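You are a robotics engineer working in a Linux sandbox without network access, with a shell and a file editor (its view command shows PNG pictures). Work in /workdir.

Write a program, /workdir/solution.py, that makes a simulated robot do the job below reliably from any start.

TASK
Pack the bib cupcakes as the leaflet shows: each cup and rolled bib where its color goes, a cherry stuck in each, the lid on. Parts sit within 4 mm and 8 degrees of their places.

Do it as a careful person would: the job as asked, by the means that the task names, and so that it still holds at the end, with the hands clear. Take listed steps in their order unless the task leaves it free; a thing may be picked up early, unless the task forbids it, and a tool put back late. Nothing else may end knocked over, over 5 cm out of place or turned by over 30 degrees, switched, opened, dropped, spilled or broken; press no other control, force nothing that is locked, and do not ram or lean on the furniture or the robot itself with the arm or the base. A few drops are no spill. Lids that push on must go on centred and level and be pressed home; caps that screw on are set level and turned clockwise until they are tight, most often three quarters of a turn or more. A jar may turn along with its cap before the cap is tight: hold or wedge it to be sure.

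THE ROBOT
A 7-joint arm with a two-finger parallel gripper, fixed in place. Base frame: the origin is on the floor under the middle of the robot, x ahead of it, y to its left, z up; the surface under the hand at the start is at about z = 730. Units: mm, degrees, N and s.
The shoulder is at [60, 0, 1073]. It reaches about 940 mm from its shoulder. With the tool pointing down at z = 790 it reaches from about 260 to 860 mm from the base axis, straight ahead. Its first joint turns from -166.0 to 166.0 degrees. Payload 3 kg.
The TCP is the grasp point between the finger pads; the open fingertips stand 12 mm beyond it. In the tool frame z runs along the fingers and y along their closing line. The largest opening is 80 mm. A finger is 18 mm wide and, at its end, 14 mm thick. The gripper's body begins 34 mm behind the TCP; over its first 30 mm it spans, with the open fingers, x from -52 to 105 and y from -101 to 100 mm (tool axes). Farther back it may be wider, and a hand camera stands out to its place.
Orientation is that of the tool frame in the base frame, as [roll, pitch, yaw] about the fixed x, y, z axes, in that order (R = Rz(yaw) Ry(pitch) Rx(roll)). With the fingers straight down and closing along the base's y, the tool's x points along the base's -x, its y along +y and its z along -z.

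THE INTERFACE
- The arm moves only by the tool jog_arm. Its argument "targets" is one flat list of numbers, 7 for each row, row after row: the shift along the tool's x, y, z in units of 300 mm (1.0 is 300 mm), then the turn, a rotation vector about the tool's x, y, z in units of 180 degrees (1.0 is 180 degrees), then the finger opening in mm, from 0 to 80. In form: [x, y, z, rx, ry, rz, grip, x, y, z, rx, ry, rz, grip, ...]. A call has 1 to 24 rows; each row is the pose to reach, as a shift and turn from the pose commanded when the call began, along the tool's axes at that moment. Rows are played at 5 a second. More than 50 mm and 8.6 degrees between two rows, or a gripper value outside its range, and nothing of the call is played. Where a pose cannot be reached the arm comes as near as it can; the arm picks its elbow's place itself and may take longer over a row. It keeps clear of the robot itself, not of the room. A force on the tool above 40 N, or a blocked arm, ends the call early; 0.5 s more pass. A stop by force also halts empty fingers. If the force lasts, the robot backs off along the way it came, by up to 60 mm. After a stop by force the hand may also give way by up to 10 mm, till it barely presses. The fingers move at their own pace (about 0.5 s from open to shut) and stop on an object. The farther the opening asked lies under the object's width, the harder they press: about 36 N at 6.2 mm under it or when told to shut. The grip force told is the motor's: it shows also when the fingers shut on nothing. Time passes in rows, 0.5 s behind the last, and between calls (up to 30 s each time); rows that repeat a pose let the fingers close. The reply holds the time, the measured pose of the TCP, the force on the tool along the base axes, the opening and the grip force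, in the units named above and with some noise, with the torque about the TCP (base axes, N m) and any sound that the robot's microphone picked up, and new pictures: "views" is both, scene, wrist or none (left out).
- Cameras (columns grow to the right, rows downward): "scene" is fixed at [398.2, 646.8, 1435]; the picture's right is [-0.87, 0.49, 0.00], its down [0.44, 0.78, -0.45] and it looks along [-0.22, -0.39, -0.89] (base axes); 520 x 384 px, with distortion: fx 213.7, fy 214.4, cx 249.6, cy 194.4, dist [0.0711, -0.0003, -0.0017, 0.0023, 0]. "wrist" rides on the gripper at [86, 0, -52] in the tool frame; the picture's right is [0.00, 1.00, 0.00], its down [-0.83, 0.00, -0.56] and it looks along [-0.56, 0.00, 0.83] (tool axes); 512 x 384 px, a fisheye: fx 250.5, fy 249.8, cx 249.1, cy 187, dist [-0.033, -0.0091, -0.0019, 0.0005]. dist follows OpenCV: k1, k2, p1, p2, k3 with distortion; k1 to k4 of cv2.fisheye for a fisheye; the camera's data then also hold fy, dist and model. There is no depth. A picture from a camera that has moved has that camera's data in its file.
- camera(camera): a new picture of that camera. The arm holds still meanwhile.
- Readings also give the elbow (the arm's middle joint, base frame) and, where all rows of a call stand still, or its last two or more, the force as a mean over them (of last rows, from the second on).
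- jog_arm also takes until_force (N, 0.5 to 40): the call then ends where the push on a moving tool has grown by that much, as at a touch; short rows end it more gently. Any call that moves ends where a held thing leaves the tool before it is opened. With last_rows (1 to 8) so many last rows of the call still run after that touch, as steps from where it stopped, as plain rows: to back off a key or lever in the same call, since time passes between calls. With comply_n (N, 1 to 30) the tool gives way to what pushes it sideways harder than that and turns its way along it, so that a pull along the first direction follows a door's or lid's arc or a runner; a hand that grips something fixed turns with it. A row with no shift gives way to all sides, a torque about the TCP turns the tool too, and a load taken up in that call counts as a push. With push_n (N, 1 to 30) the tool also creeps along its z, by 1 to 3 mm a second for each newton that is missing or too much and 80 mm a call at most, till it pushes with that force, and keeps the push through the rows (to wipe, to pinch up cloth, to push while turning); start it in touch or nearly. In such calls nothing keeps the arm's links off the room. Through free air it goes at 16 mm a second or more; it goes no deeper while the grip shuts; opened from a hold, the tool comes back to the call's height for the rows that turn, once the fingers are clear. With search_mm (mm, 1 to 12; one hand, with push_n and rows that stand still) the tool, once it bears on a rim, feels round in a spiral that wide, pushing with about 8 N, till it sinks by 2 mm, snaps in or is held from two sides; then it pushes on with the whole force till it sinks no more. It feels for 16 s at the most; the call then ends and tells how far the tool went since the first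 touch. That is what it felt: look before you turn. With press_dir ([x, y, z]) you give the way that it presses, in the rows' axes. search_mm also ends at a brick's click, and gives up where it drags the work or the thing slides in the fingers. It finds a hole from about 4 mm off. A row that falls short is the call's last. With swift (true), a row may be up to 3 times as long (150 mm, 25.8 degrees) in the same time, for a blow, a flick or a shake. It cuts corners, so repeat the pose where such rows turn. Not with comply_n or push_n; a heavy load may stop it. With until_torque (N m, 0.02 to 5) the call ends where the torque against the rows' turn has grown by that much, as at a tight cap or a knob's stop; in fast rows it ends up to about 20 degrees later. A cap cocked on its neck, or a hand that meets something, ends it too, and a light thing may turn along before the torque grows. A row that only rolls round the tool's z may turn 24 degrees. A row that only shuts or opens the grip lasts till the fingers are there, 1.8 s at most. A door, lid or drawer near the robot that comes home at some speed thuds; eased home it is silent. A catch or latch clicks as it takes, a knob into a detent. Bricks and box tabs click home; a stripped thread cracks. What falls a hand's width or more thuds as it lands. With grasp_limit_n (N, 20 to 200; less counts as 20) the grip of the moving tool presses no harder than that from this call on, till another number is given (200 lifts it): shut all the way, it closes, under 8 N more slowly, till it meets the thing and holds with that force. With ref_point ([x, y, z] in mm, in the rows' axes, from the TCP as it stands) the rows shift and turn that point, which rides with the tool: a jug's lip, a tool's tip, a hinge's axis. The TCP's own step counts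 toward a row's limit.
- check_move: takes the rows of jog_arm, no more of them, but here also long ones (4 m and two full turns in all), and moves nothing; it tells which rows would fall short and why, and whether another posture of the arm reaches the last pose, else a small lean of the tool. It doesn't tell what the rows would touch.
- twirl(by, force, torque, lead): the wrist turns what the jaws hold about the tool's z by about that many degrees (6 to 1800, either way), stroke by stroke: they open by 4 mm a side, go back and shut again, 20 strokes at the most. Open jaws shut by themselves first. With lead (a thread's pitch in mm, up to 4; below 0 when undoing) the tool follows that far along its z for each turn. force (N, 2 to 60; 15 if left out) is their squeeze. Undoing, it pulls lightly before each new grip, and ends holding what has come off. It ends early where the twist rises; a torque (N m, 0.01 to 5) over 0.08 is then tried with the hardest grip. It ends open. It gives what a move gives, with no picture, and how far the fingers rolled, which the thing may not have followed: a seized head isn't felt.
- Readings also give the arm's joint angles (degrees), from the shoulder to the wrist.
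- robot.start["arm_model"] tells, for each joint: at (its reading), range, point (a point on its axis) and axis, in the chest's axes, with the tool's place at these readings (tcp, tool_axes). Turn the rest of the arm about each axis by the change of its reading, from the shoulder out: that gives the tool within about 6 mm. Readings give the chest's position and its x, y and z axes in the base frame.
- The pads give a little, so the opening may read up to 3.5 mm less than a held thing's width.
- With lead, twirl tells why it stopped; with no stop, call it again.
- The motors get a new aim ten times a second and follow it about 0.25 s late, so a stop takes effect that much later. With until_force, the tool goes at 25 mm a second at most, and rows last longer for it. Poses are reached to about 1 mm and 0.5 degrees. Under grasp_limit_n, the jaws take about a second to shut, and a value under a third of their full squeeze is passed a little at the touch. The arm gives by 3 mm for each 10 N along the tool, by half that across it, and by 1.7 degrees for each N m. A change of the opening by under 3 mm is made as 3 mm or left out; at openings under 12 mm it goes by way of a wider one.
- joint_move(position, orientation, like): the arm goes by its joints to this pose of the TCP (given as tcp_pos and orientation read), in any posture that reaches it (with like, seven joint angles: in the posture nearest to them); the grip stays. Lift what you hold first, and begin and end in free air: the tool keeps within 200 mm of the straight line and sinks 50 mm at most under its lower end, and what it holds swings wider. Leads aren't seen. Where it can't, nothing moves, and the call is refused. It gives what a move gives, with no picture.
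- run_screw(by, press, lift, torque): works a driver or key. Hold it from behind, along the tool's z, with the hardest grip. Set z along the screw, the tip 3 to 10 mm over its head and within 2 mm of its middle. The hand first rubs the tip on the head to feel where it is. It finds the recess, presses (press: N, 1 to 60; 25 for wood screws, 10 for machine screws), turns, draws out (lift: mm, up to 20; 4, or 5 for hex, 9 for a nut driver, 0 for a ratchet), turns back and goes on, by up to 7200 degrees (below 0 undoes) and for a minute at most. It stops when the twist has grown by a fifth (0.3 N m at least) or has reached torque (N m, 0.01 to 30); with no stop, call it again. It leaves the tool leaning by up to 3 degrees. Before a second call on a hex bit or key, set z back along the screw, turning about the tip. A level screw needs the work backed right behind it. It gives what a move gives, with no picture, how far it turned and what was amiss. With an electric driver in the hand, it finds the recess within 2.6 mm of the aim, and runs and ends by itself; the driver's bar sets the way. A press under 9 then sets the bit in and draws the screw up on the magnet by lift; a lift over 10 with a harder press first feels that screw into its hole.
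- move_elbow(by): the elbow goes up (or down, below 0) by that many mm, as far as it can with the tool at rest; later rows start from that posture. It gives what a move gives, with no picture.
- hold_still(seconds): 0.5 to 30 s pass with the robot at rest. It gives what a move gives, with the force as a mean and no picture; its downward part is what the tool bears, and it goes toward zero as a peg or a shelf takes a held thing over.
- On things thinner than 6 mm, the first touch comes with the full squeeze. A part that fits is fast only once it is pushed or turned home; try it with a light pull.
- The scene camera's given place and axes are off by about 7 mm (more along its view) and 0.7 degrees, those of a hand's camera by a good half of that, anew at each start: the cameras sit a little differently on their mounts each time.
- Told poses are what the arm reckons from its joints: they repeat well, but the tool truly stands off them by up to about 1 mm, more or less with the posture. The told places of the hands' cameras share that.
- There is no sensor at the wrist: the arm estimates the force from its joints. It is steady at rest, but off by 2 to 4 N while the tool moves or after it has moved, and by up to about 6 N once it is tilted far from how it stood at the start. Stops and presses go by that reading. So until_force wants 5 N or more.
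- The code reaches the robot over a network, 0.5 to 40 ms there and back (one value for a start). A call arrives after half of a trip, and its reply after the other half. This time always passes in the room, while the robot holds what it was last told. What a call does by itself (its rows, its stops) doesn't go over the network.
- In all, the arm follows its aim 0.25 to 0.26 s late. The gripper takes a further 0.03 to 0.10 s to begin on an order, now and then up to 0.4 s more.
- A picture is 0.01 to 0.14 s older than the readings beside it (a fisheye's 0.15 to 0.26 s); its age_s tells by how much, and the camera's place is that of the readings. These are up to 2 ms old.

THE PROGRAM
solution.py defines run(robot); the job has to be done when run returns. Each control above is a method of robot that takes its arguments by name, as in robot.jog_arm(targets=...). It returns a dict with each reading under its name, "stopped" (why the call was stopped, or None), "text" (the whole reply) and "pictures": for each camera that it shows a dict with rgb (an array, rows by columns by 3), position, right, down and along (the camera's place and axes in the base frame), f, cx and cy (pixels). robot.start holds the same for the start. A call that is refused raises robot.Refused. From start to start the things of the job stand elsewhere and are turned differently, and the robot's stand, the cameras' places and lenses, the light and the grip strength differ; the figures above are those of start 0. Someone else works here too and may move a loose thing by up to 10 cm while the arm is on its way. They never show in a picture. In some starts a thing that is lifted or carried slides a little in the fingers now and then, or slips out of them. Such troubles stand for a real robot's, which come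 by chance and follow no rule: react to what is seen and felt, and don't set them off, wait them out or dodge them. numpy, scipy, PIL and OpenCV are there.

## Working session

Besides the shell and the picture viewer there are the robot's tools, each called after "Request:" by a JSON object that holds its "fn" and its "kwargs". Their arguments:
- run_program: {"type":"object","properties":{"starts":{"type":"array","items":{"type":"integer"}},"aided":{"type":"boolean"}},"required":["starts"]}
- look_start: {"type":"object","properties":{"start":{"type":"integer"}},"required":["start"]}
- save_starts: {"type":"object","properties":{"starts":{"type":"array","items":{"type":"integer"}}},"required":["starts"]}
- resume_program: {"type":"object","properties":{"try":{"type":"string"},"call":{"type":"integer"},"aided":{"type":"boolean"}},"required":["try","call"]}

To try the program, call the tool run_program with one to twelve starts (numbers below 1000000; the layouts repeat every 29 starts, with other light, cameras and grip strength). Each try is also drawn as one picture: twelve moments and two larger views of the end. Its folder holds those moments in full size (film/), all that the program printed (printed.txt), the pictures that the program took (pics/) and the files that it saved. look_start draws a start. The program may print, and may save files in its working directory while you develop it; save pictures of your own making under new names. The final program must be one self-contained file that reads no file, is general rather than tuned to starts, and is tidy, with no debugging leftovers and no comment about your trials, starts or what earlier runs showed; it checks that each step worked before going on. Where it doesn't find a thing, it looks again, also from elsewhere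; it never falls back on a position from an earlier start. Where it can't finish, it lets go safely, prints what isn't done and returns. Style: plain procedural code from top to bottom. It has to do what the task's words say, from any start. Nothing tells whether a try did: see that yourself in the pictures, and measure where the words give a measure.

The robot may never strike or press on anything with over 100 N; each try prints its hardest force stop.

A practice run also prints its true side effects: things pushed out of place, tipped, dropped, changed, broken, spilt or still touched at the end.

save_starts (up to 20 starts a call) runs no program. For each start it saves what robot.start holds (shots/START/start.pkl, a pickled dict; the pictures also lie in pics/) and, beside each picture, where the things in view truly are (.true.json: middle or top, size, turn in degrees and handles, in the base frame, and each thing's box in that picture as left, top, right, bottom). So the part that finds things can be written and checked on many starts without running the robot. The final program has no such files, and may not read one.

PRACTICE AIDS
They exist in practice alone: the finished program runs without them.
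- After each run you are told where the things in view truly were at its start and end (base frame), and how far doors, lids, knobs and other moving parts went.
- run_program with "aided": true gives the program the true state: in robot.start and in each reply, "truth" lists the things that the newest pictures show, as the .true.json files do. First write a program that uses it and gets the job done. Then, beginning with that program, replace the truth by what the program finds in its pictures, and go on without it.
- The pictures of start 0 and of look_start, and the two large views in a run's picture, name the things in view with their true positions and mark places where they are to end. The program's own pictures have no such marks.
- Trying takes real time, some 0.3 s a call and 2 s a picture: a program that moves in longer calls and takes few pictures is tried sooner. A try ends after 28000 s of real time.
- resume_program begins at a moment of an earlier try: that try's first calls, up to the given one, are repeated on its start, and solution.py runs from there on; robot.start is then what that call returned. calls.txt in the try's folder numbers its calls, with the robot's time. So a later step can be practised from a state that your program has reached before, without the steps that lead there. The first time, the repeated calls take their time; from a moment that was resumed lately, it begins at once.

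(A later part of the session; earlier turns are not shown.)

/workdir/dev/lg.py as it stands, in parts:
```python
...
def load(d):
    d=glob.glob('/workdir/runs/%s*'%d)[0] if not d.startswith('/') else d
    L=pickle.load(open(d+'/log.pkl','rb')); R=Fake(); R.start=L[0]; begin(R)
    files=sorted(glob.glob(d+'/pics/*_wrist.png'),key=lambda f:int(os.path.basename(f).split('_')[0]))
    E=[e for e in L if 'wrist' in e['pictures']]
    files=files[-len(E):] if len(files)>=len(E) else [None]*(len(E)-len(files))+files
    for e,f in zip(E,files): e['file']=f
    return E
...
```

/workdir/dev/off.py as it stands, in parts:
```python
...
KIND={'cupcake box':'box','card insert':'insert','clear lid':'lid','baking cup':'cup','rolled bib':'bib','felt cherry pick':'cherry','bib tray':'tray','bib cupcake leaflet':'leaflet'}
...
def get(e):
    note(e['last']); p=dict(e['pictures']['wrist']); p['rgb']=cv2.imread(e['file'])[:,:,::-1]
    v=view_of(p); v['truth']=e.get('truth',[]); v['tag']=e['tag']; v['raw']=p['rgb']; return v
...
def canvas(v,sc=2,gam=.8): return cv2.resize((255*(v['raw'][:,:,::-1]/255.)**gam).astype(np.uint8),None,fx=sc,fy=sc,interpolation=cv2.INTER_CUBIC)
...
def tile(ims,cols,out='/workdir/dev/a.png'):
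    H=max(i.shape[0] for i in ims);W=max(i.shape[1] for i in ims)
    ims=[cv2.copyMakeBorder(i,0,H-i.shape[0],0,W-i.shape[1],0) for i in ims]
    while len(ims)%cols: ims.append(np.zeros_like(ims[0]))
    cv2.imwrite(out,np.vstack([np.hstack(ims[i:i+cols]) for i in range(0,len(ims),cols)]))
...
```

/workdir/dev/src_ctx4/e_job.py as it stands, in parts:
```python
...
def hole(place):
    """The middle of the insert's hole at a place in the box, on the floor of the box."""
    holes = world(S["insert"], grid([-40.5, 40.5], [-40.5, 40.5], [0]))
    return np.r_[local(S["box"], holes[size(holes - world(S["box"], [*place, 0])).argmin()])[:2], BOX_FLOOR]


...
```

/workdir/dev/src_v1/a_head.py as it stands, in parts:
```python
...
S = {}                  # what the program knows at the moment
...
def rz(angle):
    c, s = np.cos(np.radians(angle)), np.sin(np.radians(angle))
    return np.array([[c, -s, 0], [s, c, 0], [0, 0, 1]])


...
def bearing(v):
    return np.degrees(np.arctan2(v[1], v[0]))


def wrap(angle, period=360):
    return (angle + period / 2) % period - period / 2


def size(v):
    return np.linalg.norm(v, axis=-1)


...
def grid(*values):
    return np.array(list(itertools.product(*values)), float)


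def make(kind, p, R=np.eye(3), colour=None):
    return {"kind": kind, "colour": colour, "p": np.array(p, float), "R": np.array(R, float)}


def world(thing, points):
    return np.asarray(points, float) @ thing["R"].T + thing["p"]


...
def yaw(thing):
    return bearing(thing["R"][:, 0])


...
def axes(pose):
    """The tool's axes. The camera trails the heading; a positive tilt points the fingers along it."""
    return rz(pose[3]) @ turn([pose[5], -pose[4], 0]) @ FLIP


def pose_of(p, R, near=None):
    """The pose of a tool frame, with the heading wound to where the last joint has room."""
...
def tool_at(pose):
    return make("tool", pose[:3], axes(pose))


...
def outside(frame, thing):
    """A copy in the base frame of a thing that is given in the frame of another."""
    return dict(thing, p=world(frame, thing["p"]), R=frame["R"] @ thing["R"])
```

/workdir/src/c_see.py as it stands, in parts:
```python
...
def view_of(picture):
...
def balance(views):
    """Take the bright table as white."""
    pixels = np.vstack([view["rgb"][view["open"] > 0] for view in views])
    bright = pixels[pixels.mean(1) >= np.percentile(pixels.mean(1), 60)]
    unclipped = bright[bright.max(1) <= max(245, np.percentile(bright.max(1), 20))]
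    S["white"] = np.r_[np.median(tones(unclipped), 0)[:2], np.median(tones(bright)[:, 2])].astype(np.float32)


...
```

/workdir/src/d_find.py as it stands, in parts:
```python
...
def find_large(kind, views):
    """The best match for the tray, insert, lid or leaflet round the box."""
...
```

View /workdir/runs/042_start267/film.png

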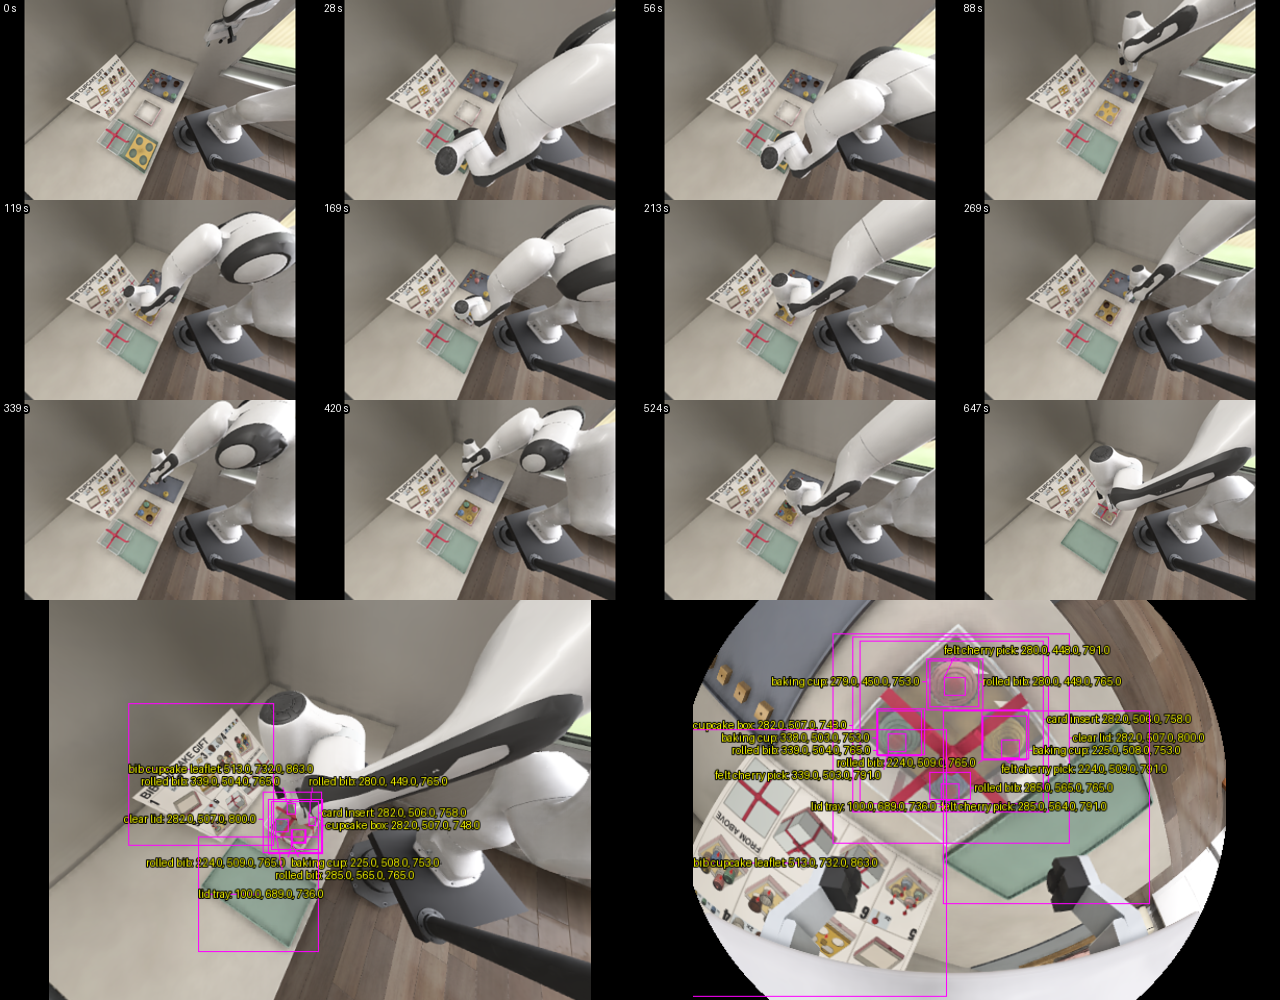

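```bash
cd /workdir/dev; cat > q44.py <<'E'
import pickle,glob,os,numpy as np
np.set_printoptions(suppress=True,precision=1,linewidth=170)
rows=[]
for d in sorted(glob.glob('/workdir/runs/0[34]*')):
    try: L=pickle.load(open(d+'/log.pkl','rb'))
    except Exception: continue
    if 'truth' not in L[0] or 'packed.' not in open(d+'/printed.txt').read(): continue
    Es=[e for e in L if e.get('truth') and e['pictures']][::-1]
    for e in Es[:8]:
        T=e['truth']; g=lambda n:[t for t in T if t['name']==n]
        if len(g('baking cup'))==4 and len(g('rolled bib'))==4 and len(g('felt cherry pick'))==4 and g('cupcake box') and g('card insert'): break
    else: continue
    b=g('cupcake box')[0]; a=np.radians(b['yaw']); R=np.array([[np.cos(a),-np.sin(a)],[np.sin(a),np.cos(a)]])
    loc=lambda t:(np.array(t['centre'][:2])-b['centre'][:2])@R
    srt=lambda n:sorted(g(n),key=lambda t:tuple(np.sign(loc(t))))
    P=[np.array([loc(t) for t in srt(n)]) for n in('baking cup','rolled bib','felt cherry pick')]
    N=np.sign(P[0])*40.5; n=lambda v:np.linalg.norm(v,axis=1)
    rows.append([n(P[0]-N),n(P[1]-N),n(P[2]-N),n(P[1]-P[0]),n(P[2]-P[1]),[t['tilt'] for t in srt('baking cup')],[t['tilt'] for t in srt('rolled bib')],[t['tilt'] for t in srt('felt cherry pick')],[np.linalg.norm(loc(g('card insert')[0]))]*4])
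    print(d[-13:],*[np.array(r) for r in rows[-1][:3]],rows[-1][7],'%.1f'%rows[-1][8][0])
A=np.array(rows,float)
for i,k in enumerate(['cup','bib','cherry','bib-cup','cherry-bib','cup tilt','bib tilt','cherry tilt','insert']): print(k,np.percentile(A[:,i],[50,90,97,100]))
print(T[0])
E
python q44.py
```

```text
/032_start176 [1.6 0.9 1.4 1.3] [0.2 1.2 0.9 0.9] [1.1 0.2 0.9 1.3] [4, 5, 4, 4] 1.0
/032_start182 [2.4 2.2 1.5 0.8] [3.  2.2 1.9 1.8] [2.5 1.3 2.1 0.8] [5, 5, 3, 4] 1.0
/032_start184 [1.2 1.8 1.4 1.9] [2.2 2.4 1.4 3.2] [3.2 3.3 2.4 4.1] [3, 4, 5, 4] 1.0
/032_start206 [2.2 2.2 1.5 1.5] [3.1 2.8 2.3 1.5] [2.2 2.8 1.5 1.1] [4, 0, 4, 0] 1.4
/033_start214 [1.  1.  1.2 1.9] [2.  0.5 0.5 1.2] [1.  1.5 1.8 1.2] [5, 4, 4, 4] 0.0
/033_start215 [1.6 1.2 1.2 0.7] [1.  1.  1.2 1.2] [0.3 0.7 1.7 0.3] [5, 4, 5, 2] 1.4
/033_start216 [0.9 0.5 1.  1.8] [0.9 1.3 1.9 1.8] [0.5 1.4 1.8 2.4] [5, 5, 5, 4] 0.0
/033_start217 [0.5 1.  1.5 1. ] [1.2 2.  1.2 1.7] [0.5 1.  0.5 2.4] [3, 4, 4, 2] 1.0
/033_start218 [1.  1.2 1.3 2.1] [0.2 1.  0.2 2.1] [0.8 0.2 1.1 0.8] [4, 4, 4, 4] 0.0
/033_start219 [0.6 1.4 2.2 1.2] [0.6 1.4 2.2 0.4] [1.1 0.4 2.2 1.2] [5, 3, 0, 2] 1.4
/035_start230 [1.6 2.1 0.2 0.8] [1.6 2.  0.8 1.3] [1.6 2.4 1.8 1.3] [4, 4, 2, 0] 1.0
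039_start1001 [1.7 1.5 0.9 2.1] [2.3 2.  0.6 2.8] [3.1 1.5 0.7 3.4] [4, 4, 2, 5] 1.0
039_start1005 [1.1 0.5 1.2 0.5] [2.  1.5 0.5 1.5] [1.1 1.8 1.2 1.5] [5, 4, 5, 5] 1.0
040_start1002 [0.4 0.6 1.7 1.8] [1.1 1.2 1.4 1.6] [1.8 1.9 1.8 1.1] [5, 5, 5, 5] 1.4
040_start1004 [1.  1.5 1.5 1.2] [1.  1.  0.5 1.5] [1.5 0.5 1.9 1.2] [4, 4, 3, 4] 0.0
040_start1008 [1.3 1.  1.2 0.4] [2.  0.4 1.2 0.6] [0.6 0.9 0.4 1.3] [5, 2, 5, 3] 0.0
040_start1010 [1.4 1.1 1.1 0.7] [0.3 3.  1.9 2.3] [1.2 3.  1.1 2.3] [4, 4, 5, 3] 0.0
041_start1012 [3.3 1.  2.1 1.3] [2.4 1.2 2.1 2.7] [1.5 1.2 1.3 1.3] [4, 5, 0, 2] 1.4
041_start1013 [2.2 0.8 3.1 0.2] [2.4 0.2 3.1 0.2] [2.2 1.  3.1 0.2] [4, 2, 0, 2] 1.0
041_start1014 [0.3 1.2 1.3 1. ] [1.6 0.3 1.  0.3] [1.3 1.  2.  1. ] [4, 3, 4, 0] 1.0
cup [1.2 2.1 2.3 3.3]
bib [1.4 2.5 3.1 3.2]
cherry [1.3 2.5 3.2 4.1]
bib-cup [1.  1.4 1.4 2. ]
cherry-bib [1.  1.4 1.4 1.4]
cup tilt [0. 0. 0. 0.]
bib tilt [0. 0. 0. 0.]
cherry tilt [4. 5. 5. 5.]
insert [1.  1.4 1.4 1.4]
{'name': 'cupcake box', 'centre': [485.0, 596.0, 748.0], 'size': [169.0, 169.0, 36.0], 'yaw': -135.0, 'tilt': 0, 'foot_top_z': [730.0, 766.0]}
```

```bash
cd /workdir/runs; sed -n 1,3p 042_start266/calls.txt; awk '{print $NF}' 042_start266/calls.txt | sort | uniq -c; ls 042_start266/pics | tail -5; ls 042_start267/pics | wc -l; cat 042_start267/pics/$(ls 042_start267/pics | grep json | tail -1) | head -c 600
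```

```text
1 1.9 s jog_arm
2 2.4 s camera
3 4.9 s jog_arm
    107 camera
    287 jog_arm
      8 joint_move
448_wrist.png
450_wrist.json
450_wrist.png
453_wrist.json
453_wrist.png
188
{"position": [360.4, 446.3, 952.2], "right": [-0.6096, -0.7927, -0.0025], "down": [-0.6564, 0.503, 0.5623], "along": [-0.4445, 0.3445, -0.8269], "f": 250.5, "cx": 249.1, "cy": 187.0, "fy": 249.8, "dist": [-0.033, -0.0091, -0.0019, 0.0005], "model": "fisheye", "age_s": 0.187}
```

```bash
cd /workdir/dev; cat > q45.py <<'E'
from off import *
R_=[]
for d in sorted(glob.glob('/workdir/runs/0[34]*')):
    if int(os.path.basename(d)[:3])<32: continue
    try: L=pickle.load(open(d+'/log.pkl','rb'))
    except Exception: continue
    for i,e in enumerate(L):
        if i>2 and e['tag']=='let_go' and L[i-1]['tag'].endswith('lower'):
            ld=L[i-1]['S']['load']; pose=e['S']['pose']; t0=e['S']['things'][-1]; task=t0.get('packed')
            if not task or task[0] not in('cup','bib'): continue
            js=[j for j in range(i,min(i+12,len(L)-1)) if L[j]['pictures'] and 'confirm/inspect' in L[j]['tag']]
            if not js: continue
            j=js[0]; s=L[j+1]['S']; t=[x for x in s['things'] if x.get('packed')==task]
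            if not t: continue
            t=t[0]; A=axes(pose); H=rz(pose[3]); nom=world(s['box'],[*task[2],0])
            est=(t['p']-nom)@H
            holes=world(s['insert'],grid([-40.5,40.5],[-40.5,40.5],[0])); hole=(holes[size(holes-nom).argmin()]-nom)@H
            held=(outside(tool_at(pose),ld)['p']-world(e['S']['box'],[*task[2],0]))@H
            cup=[x for x in s['things'] if x.get('packed') and x['kind']=='cup' and x['packed'][2]==task[2]][0]; cupo=(cup['p']-nom)@H
            tr=[np.nan]*3
            T=L[j].get('truth')
            if T:
                b=[x for x in T if x['name']=='cupcake box']; c=[x for x in T if KIND.get(x['name'])==task[0]]
                if b and c:
                    b=b[0]; yb=yaw(s['box'])+wrap(b['yaw']-yaw(s['box']),90); n=np.array(b['centre'])+rz(yb)@[*task[2],0]
                    c=min(c,key=lambda x:size((np.array(x['centre'])-n)[:2])); tr=(np.array(c['centre'])-n)@H
            side=np.sign((A@ld['p']@H)[1]) if task[0]=='cup' else 1
            R_.append((task[0],task[1],side,pose[4],*est[:2],*tr[:2],*hole[:2],*held[:2],*cupo[:2]))
pickle.dump(R_,open('q45.pkl','wb'))
np.set_printoptions(precision=2)
for kind,col in (('cup','brown'),('cup','white'),('bib',None)):
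    for side in (-1,1):
        X=np.array([r[3:] for r in R_ if r[0]==kind and col in(None,r[1]) and r[2]==side])
        if not len(X): continue
        X=X[size(X[:,1:3])<6]; a=np.isfinite(X[:,3])
        print(kind,col,side,len(X),'est',X[:,1:3].mean(0),X[:,1:3].std(0),'| true',a.sum(),X[a,3:5].mean(0),X[a,3:5].std(0),'| est-true',(X[a,1:3]-X[a,3:5]).mean(0),(X[a,1:3]-X[a,3:5]).std(0),'| hole',X[:,5:7].std(0),'held',X[:,7:9].mean(0),X[:,7:9].std(0))
X=np.array([r[3:] for r in R_ if r[0]=='bib']); X=X[size(X[:,1:3])<6]
print('bib est radius pct',np.percentile(size(X[:,1:3]),[50,80,90,97,100]))
for k in (0,1): print('regress bib on cup,hole,held',np.linalg.lstsq(np.c_[X[:,9+k],X[:,5+k],X[:,7+k],np.ones(len(X))],X[:,1+k],rcond=None)[0])
E
python q45.py
```

```text
cup brown -1 24 est [0.19 0.06] [1.04 0.75] | true 13 [0.77 0.02] [0.55 0.55] | est-true [-0.61  0.33] [1.09 0.66] | hole [0.99 0.47] held [ 0.08 -0.21] [1.01 0.71]
cup brown 1 101 est [ 0.18 -0.16] [0.91 0.84] | true 40 [0.56 0.48] [0.77 0.96] | est-true [-0.36 -0.53] [0.85 0.81] | hole [0.58 0.48] held [ 0.32 -0.06] [0.7  0.65]
cup white -1 104 est [ 0.43 -0.25] [0.65 0.63] | true 44 [ 0.98 -0.29] [0.64 0.61] | est-true [-0.39 -0.03] [0.56 0.49] | hole [0.5  0.44] held [ 0.38 -0.19] [0.6  0.57]
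cup white 1 22 est [0.44 0.03] [0.89 0.66] | true 9 [0.95 0.01] [1.02 1.12] | est-true [-0.47  0.09] [0.4  0.61] | hole [0.55 0.36] held [0.28 0.01] [0.85 0.51]
bib None 1 239 est [ 0.12 -0.01] [0.8  0.94] | true 99 [-0.23 -0.11] [1.11 1.14] | est-true [0.42 0.06] [0.49 0.52] | hole [0.65 0.57] held [ 0.25 -0.09] [0.76 0.71]
bib est radius pct [0.98 1.56 1.86 2.42 2.92]
regress bib on cup,hole,held [ 0.15  0.35  0.25 -0.05]
regress bib on cup,hole,held [0.09 0.23 0.7  0.07]
```

```bash
cd /workdir/dev; cat > raw.py <<'E'
# views from a clean run (no log): tool pose from the camera's data
from off import *
def raws(d):
    return sorted(glob.glob(glob.glob('/workdir/runs/%s*'%d)[0]+'/pics/*_wrist.png'),key=lambda f:int(os.path.basename(f).split('_')[0]))
def rawview(f,width=80):
    p=json.load(open(f[:-3]+'json')); p['rgb']=cv2.imread(f)[:,:,::-1]; r,dn,al=(np.array(p[k]) for k in('right','down','along'))
    R=Rotation.from_matrix(np.array([-.83*dn-.56*al,r,-.56*dn+.83*al]).T).as_matrix()
    S.setdefault('things',[]); S.setdefault('lens',np.zeros(6)); S.setdefault('calibrated',False)
    S['pose']=pose_of(np.array(p['position'])-R@[86,0,-52],R); S['width']=width
    v=view_of(p); v['raw']=p['rgb']; return v
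E
cat > q46.py <<'E'
from raw import *
F=raws('042_start259'); print([os.path.basename(f) for f in F[:14]])
V=[rawview(f) for f in F[:12]]; print([round(bearing(v['tool']['p'])) for v in V])
S['box']=make('box',[479,521,730],rz(-137))
for idx in ([0,1,2],[0,1,2,3],[0,1,2,3,4],[5,6,7],[5,6,7,8]):
    vs=[rawview(F[i]) for i in idx]; balance(vs); t=find_large('tray',vs); print(idx,S['white'].round(3).tolist(),t['p'],yaw(t),t['score'])
tile([canvas(v,1,1)[::-1,::-1].copy() for v in V[:9]],3)
E
python q46.py; grep -h 'lens' ../runs/03[4-9]*/trace.txt ../runs/04*/trace.txt | grep -o "'tray', [0-9.]*" | awk '{print $2}' | sort -n | head -12 | tr '\n' ' '
```

```text
['000_wrist.png', '002_wrist.png', '004_wrist.png', '007_wrist.png', '011_wrist.png', '015_wrist.png', '019_wrist.png', '021_wrist.png', '024_wrist.png', '027_wrist.png', '030_wrist.png', '032_wrist.png', '036_wrist.png', '039_wrist.png']
[-4, -4, 41, 20, 74, -3, 97, 97, 61, 34, 47, 20]
[0, 1, 2] [0.0820000022649765, -0.09700000286102295, 5.297999858856201] [689. 329. 730.] -44.00000000000002 0.9466506
[0, 1, 2, 3] [0.08299999684095383, -0.10000000149011612, 5.328999996185303] [692. 332. 730.] -44.00000000000002 0.95592594
[0, 1, 2, 3, 4] [0.0820000022649765, -0.10000000149011612, 5.353000164031982] [689. 332. 730.] -44.00000000000002 0.9674912
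[5, 6, 7] [0.07400000095367432, -0.0820000022649765, 5.224999904632568] [695. 326. 730.] -44.00000000000002 0.76300526
[5, 6, 7, 8] [0.07100000232458115, -0.08699999749660492, 5.309000015258789] [686. 335. 730.] -44.00000000000002 0.81825316
1.14 1.23 1.25 1.26 1.27 1.28 1.29 1.3 1.31 1.31 1.32 1.32 
```

View /workdir/dev/a.png

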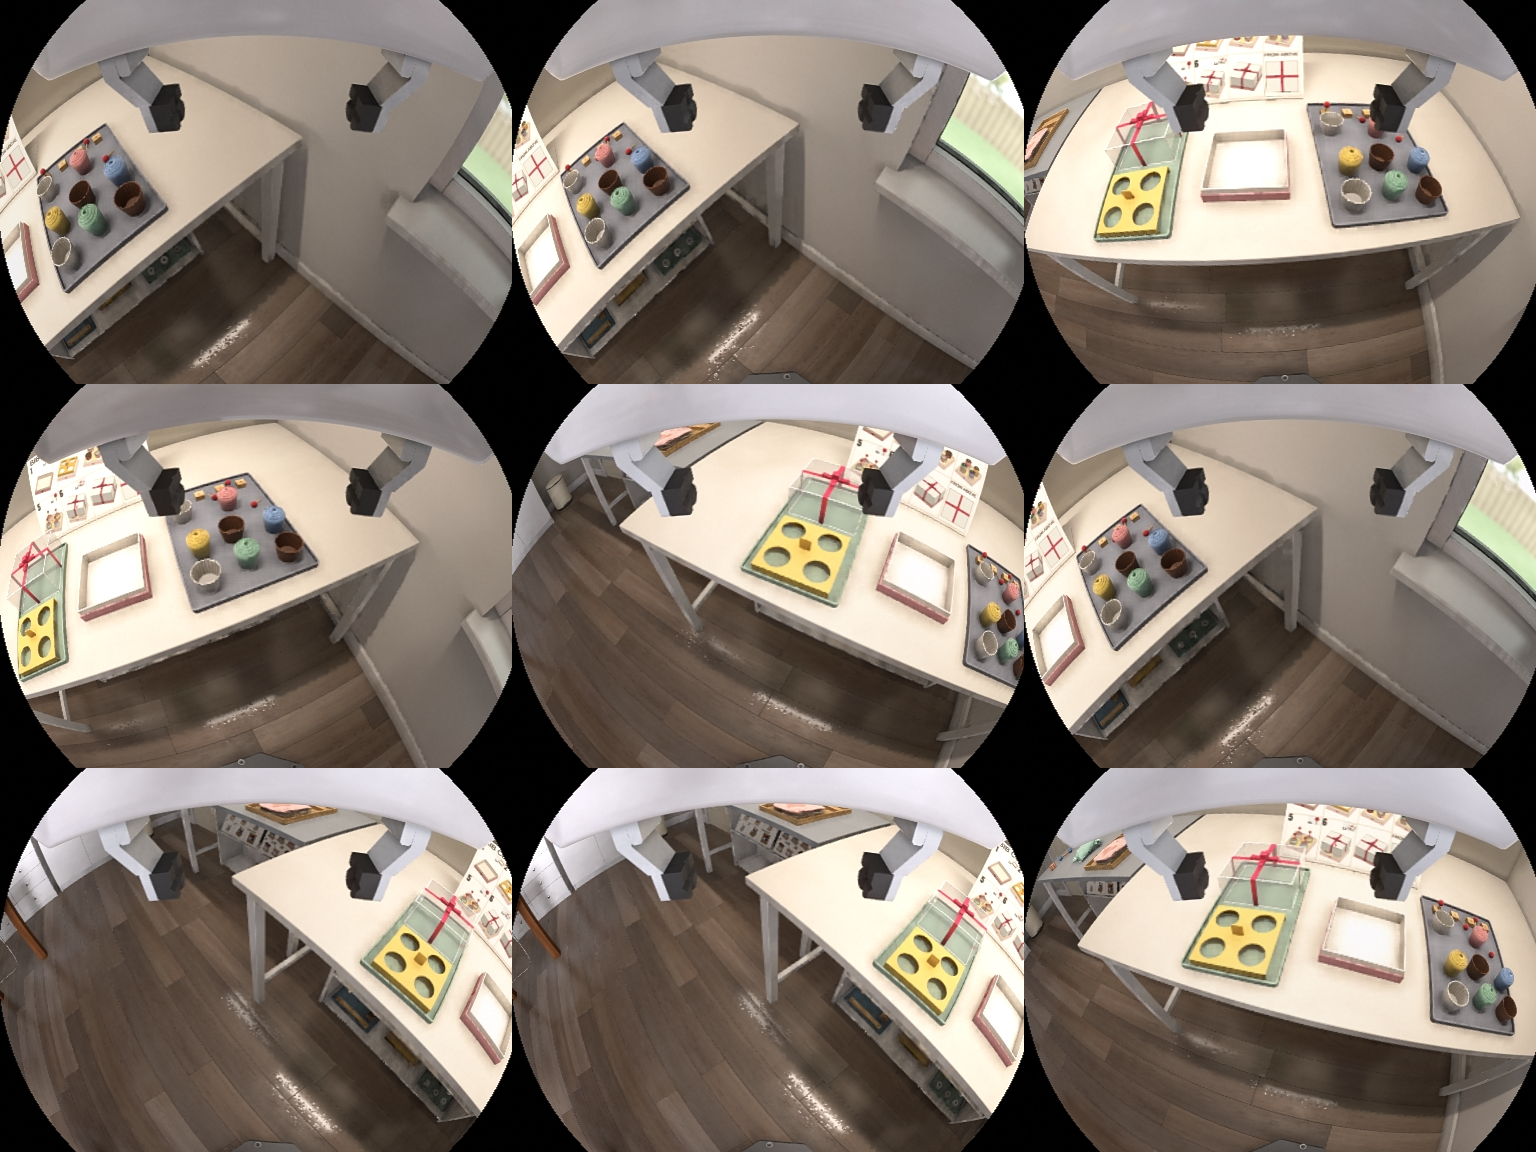

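```bash
cd /workdir; ls; ls dev; wc -l src/*.py solution.py; cmp solution.py dev/clean_v1.py && echo same; cat dev/mk.sh; cat dev/raw.py; cat dev/ed.py
```

```text
dev
pics
runs
shots
solution.py
src
start0
a.png
b.png
base.py
base2.py
c.png
cal.pkl
clean_v1.py
col.pkl
collect.py
cr.py
crop.py
d.png
e40.py
e41.py
e42.py
e43.py
e44.py
ed.py
ev.sh
exp_drop.py
hook.py
k1.py
kin.py
lg.py
lm.py
m_scene0.png
m_scene1.png
m_scene2.png
m_scene3.png
m_wrist0.png
m_wrist1.png
m_wrist2.png
m_wrist3.png
meas.py
mk.sh
mm.py
mont.py
off.py
p1.py
p2.py
p3.py
p4.py
p5.py
p6.py
prof.pkl
q1.py
q10.py
q11.py
q12.py
q13.py
q14.py
q15.py
q16.py
q17.py
q18.py
q19.py
q2.py
q20.py
q21.py
q22.py
q23.py
q24.py
q25.py
q26.py
q27.py
q28.py
q3.py
q30.py
q31.py
q32.py
q33.py
q34.py
q4.py
q40.py
q41.out
q41.py
q42.py
q43.out
q43.py
q44.py
q45.pkl
q45.py
q46.py
q5.py
q6.py
q7.py
q8.py
q9.py
r1.py
r2.py
r3.py
r4.py
raw.py
rec.py
sol.py
src_ctx2
src_ctx3
src_ctx4
src_ctx5
src_ctx6
src_ctx7
src_ctx8
src_v1
t1.py
t2.py
t3.py
t4.py
t5.py
t6.py
t7.py
t8.py
tab.py
tr.sh
vis.py
x1.py
x2.py
   153 src/a_head.py
   249 src/b_move.py
   366 src/c_see.py
   464 src/d_find.py
   670 src/e_job.py
  1902 solution.py
  3804 total
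same
#!/bin/bash
# mk.sh [clean | resume RUN CALL]: build solution.py from src (with the dev hook unless "clean")
cd /workdir; if [ "$1" = clean ]; then cat src/*.py > solution.py; else cat src/*.py dev/hook.py > solution.py; fi
if [ "$1" = resume ]; then python - "$2" "$3" <<'P'
import sys,pickle,base64,zlib
L=pickle.load(open('/workdir/runs/%s/log.pkl'%sys.argv[1],'rb')); old=L[int(sys.argv[2])]['S']
start={k:L[0][k] for k in ('arm_model','chest position','orientation','joint angles','tcp_pos','gripper_width','grasp_force')}
s=open('solution.py').read().replace('RESUME = None','RESUME = %r'%base64.b64encode(zlib.compress(pickle.dumps((old,start)))).decode()); open('solution.py','w').write(s)
P
fi
python -m pyflakes solution.py 2>/dev/null | head; python -c "import ast;ast.parse(open('/workdir/solution.py').read())"; wc -l solution.py
# views from a clean run (no log): tool pose from the camera's data
from off import *
def raws(d):
    return sorted(glob.glob(glob.glob('/workdir/runs/%s*'%d)[0]+'/pics/*_wrist.png'),key=lambda f:int(os.path.basename(f).split('_')[0]))
def rawview(f,width=80):
    p=json.load(open(f[:-3]+'json')); p['rgb']=cv2.imread(f)[:,:,::-1]; r,dn,al=(np.array(p[k]) for k in('right','down','along'))
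    R=Rotation.from_matrix(np.array([-.83*dn-.56*al,r,-.56*dn+.83*al]).T).as_matrix()
    S.setdefault('things',[]); S.setdefault('lens',np.zeros(6)); S.setdefault('calibrated',False)
    S['pose']=pose_of(np.array(p['position'])-R@[86,0,-52],R); S['width']=width
    v=view_of(p); v['raw']=p['rgb']; return v
def sub(f,a,b):
    f='/workdir/src/%s.py'%{'a':'a_head','b':'b_move','c':'c_see','d':'d_find','e':'e_job'}[f]
    s=open(f).read(); assert s.count(a)==1,(f,a,s.count(a)); open(f,'w').write(s.replace(a,b))
def cut(f,a,b,new):
    f='/workdir/src/%s.py'%{'a':'a_head','b':'b_move','c':'c_see','d':'d_find','e':'e_job'}[f]
    s=open(f).read(); i=s.index(a); j=s.index(b,i) if b else len(s); open(f,'w').write(s[:i]+new+s[j:])
```

```bash
cd /workdir; cat src/a_head.py src/b_move.py
```

```text
"""Pack the bib cupcakes: insert, four cups, four rolled bibs, four cherries, lid.

Units are mm, degrees and N. A tool pose is [x, y, z, heading, tilt, roll]. A thing is a dict with its
kind, its colour, its place p and its axes R. The place is the middle of its foot (of the ball, for a cherry).
"""
import collections
import functools
import itertools
import time

import cv2
import numpy as np
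from scipy.spatial.transform import Rotation

# The leaflet's plan, seen from the heart on the box: place in the box (x right, y back), cup, bib.
PLAN = [((-40.5, -40.5), "brown", "green"), ((40.5, -40.5), "white", "blue"),
        ((-40.5, 40.5), "white", "pink"), ((40.5, 40.5), "brown", "yellow")]
TASKS = [("insert", None, (0, 0))] + [("cup", cup, place) for place, cup, _ in PLAN] \
    + [("bib", bib, place) for place, _, bib in PLAN] + [("cherry", "red", place) for place, _, _ in PLAN] \
    + [("lid", None, (0, 0))]

TABLE = 730.0
TRAY_FLOOR = TABLE + 5
BOX_FLOOR = 4.0         # heights above the foot of the box
BOX_SHOULDER = 22.0
BOX_TOP = 36.0
PLATE = 20.0            # top of the insert's plate above its foot
BALL = 8.8              # radius of a cherry
STICK = 34.3            # from the middle of the ball to the tip of the stick
TIPS = 12.3             # from the TCP to the ends of the fingers
CAMERA = (86, 0, -52)   # about where the hand's camera rides, in the tool frame
HOLDERS = [(x, 135.5) for x in (-87, -29, 29, 87)]      # the cherries' blocks on the tray
ROUND = ("cup", "bib", "cherry")
MIDDLE = {"insert": 24, "lid": 48, "cup": 19, "bib": 28, "cherry": 0}       # above the thing's place

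UP = np.array([0.0, 0.0, 1.0])
FLIP = np.diag([-1.0, 1.0, -1.0])

S = {}                  # what the program knows at the moment


class Trouble(Exception):
    """A step did not work out."""


# ---------------------------------------------------------------- geometry

def turn(vector):
    return Rotation.from_rotvec(vector, degrees=True).as_matrix()


def rz(angle):
    c, s = np.cos(np.radians(angle)), np.sin(np.radians(angle))
    return np.array([[c, -s, 0], [s, c, 0], [0, 0, 1]])


def way(angle):
    return rz(angle)[:, 0]


def bearing(v):
    return np.degrees(np.arctan2(v[1], v[0]))


def wrap(angle, period=360):
    return (angle + period / 2) % period - period / 2


def size(v):
    return np.linalg.norm(v, axis=-1)


def unit(v):
    return v / (size(v)[..., None] + 1e-12)


def between(a, b):
    return np.degrees(np.arccos(np.clip(unit(a) @ unit(b), -1, 1)))


def align(a, b):
    """The shortest turn that takes direction a to direction b."""
    axis = np.cross(a, b)
    return turn(between(a, b) * (unit(axis) if size(axis) > 1e-9 else way(bearing(a) + 90)))


def grid(*values):
    return np.array(list(itertools.product(*values)), float)


def make(kind, p, R=np.eye(3), colour=None):
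    return {"kind": kind, "colour": colour, "p": np.array(p, float), "R": np.array(R, float)}


def world(thing, points):
    return np.asarray(points, float) @ thing["R"].T + thing["p"]


def local(thing, points):
    return (np.asarray(points, float) - thing["p"]) @ thing["R"]


def middle_of(thing):
    return world(thing, UP * MIDDLE.get(thing["kind"], 0))


def lean(thing):
    return between(thing["R"][:, 2], UP)


def yaw(thing):
    return bearing(thing["R"][:, 0])


def name(thing):
    return " ".join(filter(None, [thing["colour"] if thing["kind"] in ("cup", "bib") else None, thing["kind"]]))


def axes(pose):
    """The tool's axes. The camera trails the heading; a positive tilt points the fingers along it."""
    return rz(pose[3]) @ turn([pose[5], -pose[4], 0]) @ FLIP


def pose_of(p, R, near=None):
    """The pose of a tool frame, with the heading wound to where the last joint has room."""
    near = bearing(p) + 45 if near is None else near
    q = Rotation.from_matrix(R @ FLIP).as_quat()
    heading = near + wrap(2 * np.degrees(np.arctan2(q[2], q[3])) - near)
    swing = Rotation.from_matrix(rz(-heading) @ R @ FLIP).as_rotvec(degrees=True)
    return np.r_[p, heading, -swing[1], swing[0]]


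def aimed(p, heading, tilt=0.0, roll=0.0):
    return pose_of(p, axes([0, 0, 0, heading, tilt, roll]))


def shifted(pose, by):
    return pose + np.r_[by, 0, 0, 0]


def tool_at(pose):
    return make("tool", pose[:3], axes(pose))


def inside(frame, thing):
    """A copy of a thing in the frame of another."""
    return dict(thing, p=local(frame, thing["p"]), R=frame["R"].T @ thing["R"])


def outside(frame, thing):
    """A copy in the base frame of a thing that is given in the frame of another."""
    return dict(thing, p=world(frame, thing["p"]), R=frame["R"] @ thing["R"])


# ---------------------------------------------------------------- the arm and the room it needs

# Least room to the joints' limits, least bend of the elbow and of the wrist: from easy postures to tight ones.
EASE = [(5, 34, 14), (4, 31, 4), (3, 28, -20)]


def arm(joints):
    """Place, axes and Jacobian of the tool at these joint angles."""
    model = S["arm"]
    R, shift, lines, points = np.eye(3), np.zeros(3), [], []
    for axis, cross, point, angle in zip(model["axis"], model["cross"], model["point"],
                                         np.radians(joints - model["at"])):
        lines.append(R @ axis)
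        points.append(R @ point + shift)
        r = np.eye(3) + np.sin(angle) * cross + (1 - np.cos(angle)) * cross @ cross
        shift, R = shift + R @ (point - r @ point), R @ r
    p, lines = R @ model["tcp"] + shift, np.array(lines)
    return p, R @ model["tool"], np.vstack([np.cross(lines, p - np.array(points)).T, 200 * lines.T])


def posture(joints):
    low, high = S["arm"]["range"].T
    return np.array([np.minimum(joints - low, high - joints).min(), joints[3], joints[5]])


def follow(joints, poses, ease):
    """The joint angles after following the poses; None if the arm gets tighter on the way than ease allows."""
    least = np.minimum(ease, posture(joints) - 3)
    for pose in poses:
        goal = axes(pose)
        for _ in range(6):
            p, R, J = arm(joints)
            miss = np.r_[pose[:3] - p, 200 * Rotation.from_matrix(goal @ R.T).as_rotvec()]
            if size(miss) < 1:
                break
            joints = joints + np.degrees(J.T @ np.linalg.solve(J @ J.T + 25 * np.eye(6), miss))
        if size(miss) >= 1 or (posture(joints) < least).any():
            return None
    return joints if (posture(joints) >= ease).all() else None


@functools.lru_cache
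def hand_points(opening):
    """Points on the hand in the tool frame, a margin round each, and which of them are on the fingers."""
    body = [grid([-20, 0, 20], range(-100, 101, 10), [-34]), grid([-30, 30], range(-100, 101, 25), [-64, -100]),
            grid([-52, -36], [-21, 0, 21], [-37, -75])]
    body += [grid([x], [-18, 0, 18], [z]) for x, z in ((100, -42), (110, -56), (115, -72), (86, -48), (72, -55), (45, -62))]
    fingers = []
    for z, inner, outer in (TIPS, 0, 14.2), (8, 0, 14.2), (3, 0, 14.2), (-6, 0, 15), (-20, 4, 26), (-30, 8, 34):
        y = opening / 2 + np.linspace(inner, outer, 4)
        fingers.append(grid([-9, -3, 3, 9], np.r_[y, -y], [z]))
    body, fingers = np.vstack(body), np.vstack(fingers)
    margin = np.r_[np.zeros(len(fingers)), np.full(len(body), 3), 60, 65, 80]
    return np.vstack([fingers, body, grid([0], [0], [-120, -170, -220])]), margin, margin == 0


def frame_of(half_x, half_y, thick, height):
    return [((s * (half_x - thick / 2), 0, height / 2), (thick / 2, half_y, height / 2)) for s in (-1, 1)] + \
           [((0, s * (half_y - thick / 2), height / 2), (half_x, thick / 2, height / 2)) for s in (-1, 1)]


# The solids of each kind: middle and half sizes of a block, or middle, radius and half height of a cylinder.
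SOLIDS = {
    "box": frame_of(84.5, 84.5, 6.1, BOX_SHOULDER) + frame_of(81, 81, 2.6, BOX_TOP),
    "insert": [((0, 0, 10), (77.2, 77.2, 10)), ((0, 0, 34), (12, 1, 14))],
    "lid": [((0, 0, 39), (84.5, 84.5, 39)), ((0, 0, 87), (8, 8, 9)), ((0, 0, 82), (33, 7, 4)),
            ((0, 0, 82), (7, 33, 4))],
    "cup": [((0, 0, 28.5), (27.5, 9.5)), ((0, 0, 9.5), (24.5, 9.5))],
    "bib": [((0, 0, 23), (24, 23)), ((0, 0, 48.5), (20, 3)), ((0, 0, 53), (13, 1.5)), ((0, 0, 54), (6, 1.7))],
    "cherry": [((0, 0, 0), (BALL, BALL)), ((0, 0, -STICK / 2), (2, STICK / 2))],
    "tray": [((x, y, 12.5), (11.5, 11.5, 7.5)) for x, y in HOLDERS] + frame_of(130, 185, 5, 13),
    "leaflet": [((0, 155, -40), (213, 160, 43))],
}


def distance(thing, points):
    """Distance of each point from a thing; below 0 inside it."""
    points, nearest = local(thing, points), np.inf
    for middle, half in SOLIDS[thing["kind"]]:
        d = points - middle
        if len(half) == 2:
            d = np.stack([size(d[..., :2]), d[..., 2]], -1)
        d = abs(d) - half
        nearest = np.minimum(nearest, size(np.maximum(d, 0)) + np.minimum(d.max(-1), 0))
    return nearest


@functools.lru_cache
def corners(kind):
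    """Points spread over the outside of a kind of thing, in its own frame."""
    points = []
    for middle, half in SOLIDS[kind]:
        if len(half) == 2:
            points += [middle + way(a) * half[0] + UP * z for a in range(0, 360, 30) for z in (-half[1], half[1])]
        else:
            points += list(middle + grid(*(np.linspace(-1, 1, 2 + int(h / 10)) for h in half[:2]), [-1, 1]) * half)
    return np.array(points)


def shell(thing):
    return world(thing, corners(thing["kind"]))


def clearance(poses, opening, skip=None, load=None):
    """The least room, up to 30 mm, that the hand has at these poses, with a load given in the tool frame."""
    points, margin, fingers = hand_points(opening)
    if load is not None:
        extra = shell(load)
        points = np.vstack([points, extra])
        margin, fingers = np.pad(margin, (0, len(extra))), np.pad(fingers, (0, len(extra)))
    points = np.vstack([points @ axes(pose).T + pose[:3] for pose in poses])
    margin, fingers = np.tile(margin, len(poses)), np.tile(fingers, len(poses))
    room = min(30, (points[:, 2] - margin - TRAY_FLOOR)[~fingers].min())
    for thing in S["things"]:
        low, high = shell(thing).min(0), shell(thing).max(0)
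        near = (abs(points - (low + high) / 2) - (high - low) / 2).max(1) < room + margin + 1
        if thing is not skip and near.any():
            room = min(room, (distance(thing, points[near]) - margin[near]).min())
    return room


def steps(start, stops, length=45.0):
    """Rows of poses from the start through the stops."""
    rows = []
    for stop in stops:
        d = stop - start
        count = int(np.ceil(max(size(d[:3]) / length, (abs(d[3]) + size(d[4:])) / 8, 1e-3)))
        rows += [start + d * (i + 1) / count for i in range(count)]
        start = stop
    return rows


def route(start, joints, goal, opening, load, ease, then=()):
    """Stops of a free way to the goal, and the joint angles at the end of the poses that follow it; or None."""
    need = min(12, clearance([start], opening, load=load) - 1, clearance([goal], opening, load=load) - 1)
    for rise in 0, 40, 110:
        top = max(start[2], goal[2]) + rise
        up, over = (np.r_[pose[:2], top, pose[3:]] for pose in (start, goal))
        middle = (up + over) / 2 * [1, 1, 1, 1, 0, 0]
        reach = np.clip(min(size(up[:2]), size(over[:2])), 480, 620)
        near = [np.r_[unit(pose[:2]) * reach, pose[2:4], 0, 0] for pose in (up, over)]
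        for stops in [up, over, goal], [up, middle, over, goal], [up, *near, over, goal]:
            end = follow(joints, steps(start, stops + list(then)), ease)
            if end is not None and clearance(steps(start, stops, 20), opening, load=load) >= need:
                return stops, end
    return None


def from_easy(poses, ease):
    """The joint angles after following the poses from an easy posture; None if they are out of reach."""
    home = aimed(way(bearing(poses[0])) * 560 + UP * 950, poses[0][3])
    joints = np.array([bearing(home), 5, 0, 125, 0, 45, bearing(home) - home[3]], float)
    return follow(joints, steps(home, poses, 90), ease)


def within_reach(poses, ease):
    return from_easy(poses, ease) is not None


# ---------------------------------------------------------------- moving

def note(reply):
    """Take over the readings of a reply."""
    R = Rotation.from_euler("xyz", reply["orientation"], degrees=True).as_matrix()
    S["joints"] = np.array(reply["joint angles"], float)
    near = S["pose"][3] if "pose" in S else S["joints"][0] + S["joints"][2] - S["joints"][6]
    S["pose"] = pose_of(np.array(reply["tcp_pos"], float), R, near)
    S["width"], S["squeeze"] = reply["gripper_width"], reply["grasp_force"]
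    return reply


def play(stops, length=45.0, **options):
    """Move through the stops. Returns why the arm stopped early, or None."""
    rows = steps(S["pose"], stops, length)
    while rows:
        part, rows = rows[:23], rows[23:]
        p, R, targets = S["pose"][:3], axes(S["pose"]), []
        for pose in part + part[-1:]:
            twist = Rotation.from_matrix(R.T @ axes(pose)).as_rotvec() / np.pi
            targets += [*(R.T @ (pose[:3] - p) / 300), *twist, S["opening"]]
        reply = S["robot"].jog_arm(targets=[float(t) for t in targets], **options)
        S["pose"] = part[-1] if not reply["stopped"] else min(part, key=lambda r: size(r[:3] - reply["tcp_pos"]))
        if note(reply)["stopped"]:
            return reply["stopped"]
    return None


def set_grip(opening, **options):
    S["opening"] = float(opening)
    note(S["robot"].jog_arm(targets=[0, 0, 0, 0, 0, 0, S["opening"]] * 3, **options))


def move(stops):
    """Move through free air."""
    why = play(stops, 45 if S["load"] is None else 30)
    if why:
        raise Trouble("the arm stopped: %s" % why)


def feel_to(goal, short=2.5):
    """Move slowly to a pose until something is in the way. Returns whether the hand came within a distance of it.

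    The felt force wavers, so a stop counts only if a second go gets no farther.
    """
    left, last = size(goal[:3] - S["pose"][:3]), np.inf
    while left > short and last - left > 2.5:
        play([goal], max(2, left / 21), until_force=6)
        left, last = size(goal[:3] - S["pose"][:3]), left
    return left <= short


def square_up():
    """High over the table, bring the arm back into its plane, from which it drifts as the hand turns."""
    pose = S["pose"]
    if abs(S["joints"][2]) > 15 and S["load"] is None and pose[2] > TABLE + 190:
        joints = from_easy([pose], EASE[1])
        if joints is not None:
            orientation = Rotation.from_matrix(axes(pose)).as_euler("xyz", degrees=True)
            note(S["robot"].joint_move(position=pose[:3].tolist(), orientation=orientation.tolist(), like=joints.tolist()))


def over_work(p):
    """Whether a place is over or near the part of the table that the job takes up. Farther out there may be a wall."""
    return S["area"] is None or cv2.pointPolygonTest(S["area"], (float(p[0]), float(p[1])), True) > -110


def travel(goals, then=()):
    """Go to the first of the goals to which there is a free way, and from which the given poses can follow."""
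    span = S["opening"] if S["load"] is None else S["width"]
    for ease in EASE:
        for goal in goals:
            if over_work(goal) and clearance([goal], span, load=S["load"]) > 2 and within_reach([goal, *then], ease):
                found = route(S["pose"], S["joints"], goal, span, S["load"], ease, then)
                if found:
                    move(found[0])
                    return True
    return False


def begin(robot):
    model, chest = robot.start["arm_model"], np.array(robot.start["chest position"])
    S.clear()
    S.update(robot=robot, things=[], load=None, opening=80.0, lens=np.zeros(6), calibrated=False, front=False,
             lost={}, blocked=[], area=None, home=None, failures=collections.Counter())
    S["arm"] = {"at": np.array(model["at"]), "range": np.array(model["range"]), "axis": np.array(model["axis"]),
                "cross": [np.cross(np.eye(3), axis) for axis in model["axis"]],
                "point": model["point"] + chest, "tcp": model["tcp"] + chest, "tool": np.array(model["tool_axes"]).T}
    note(robot.start)
```

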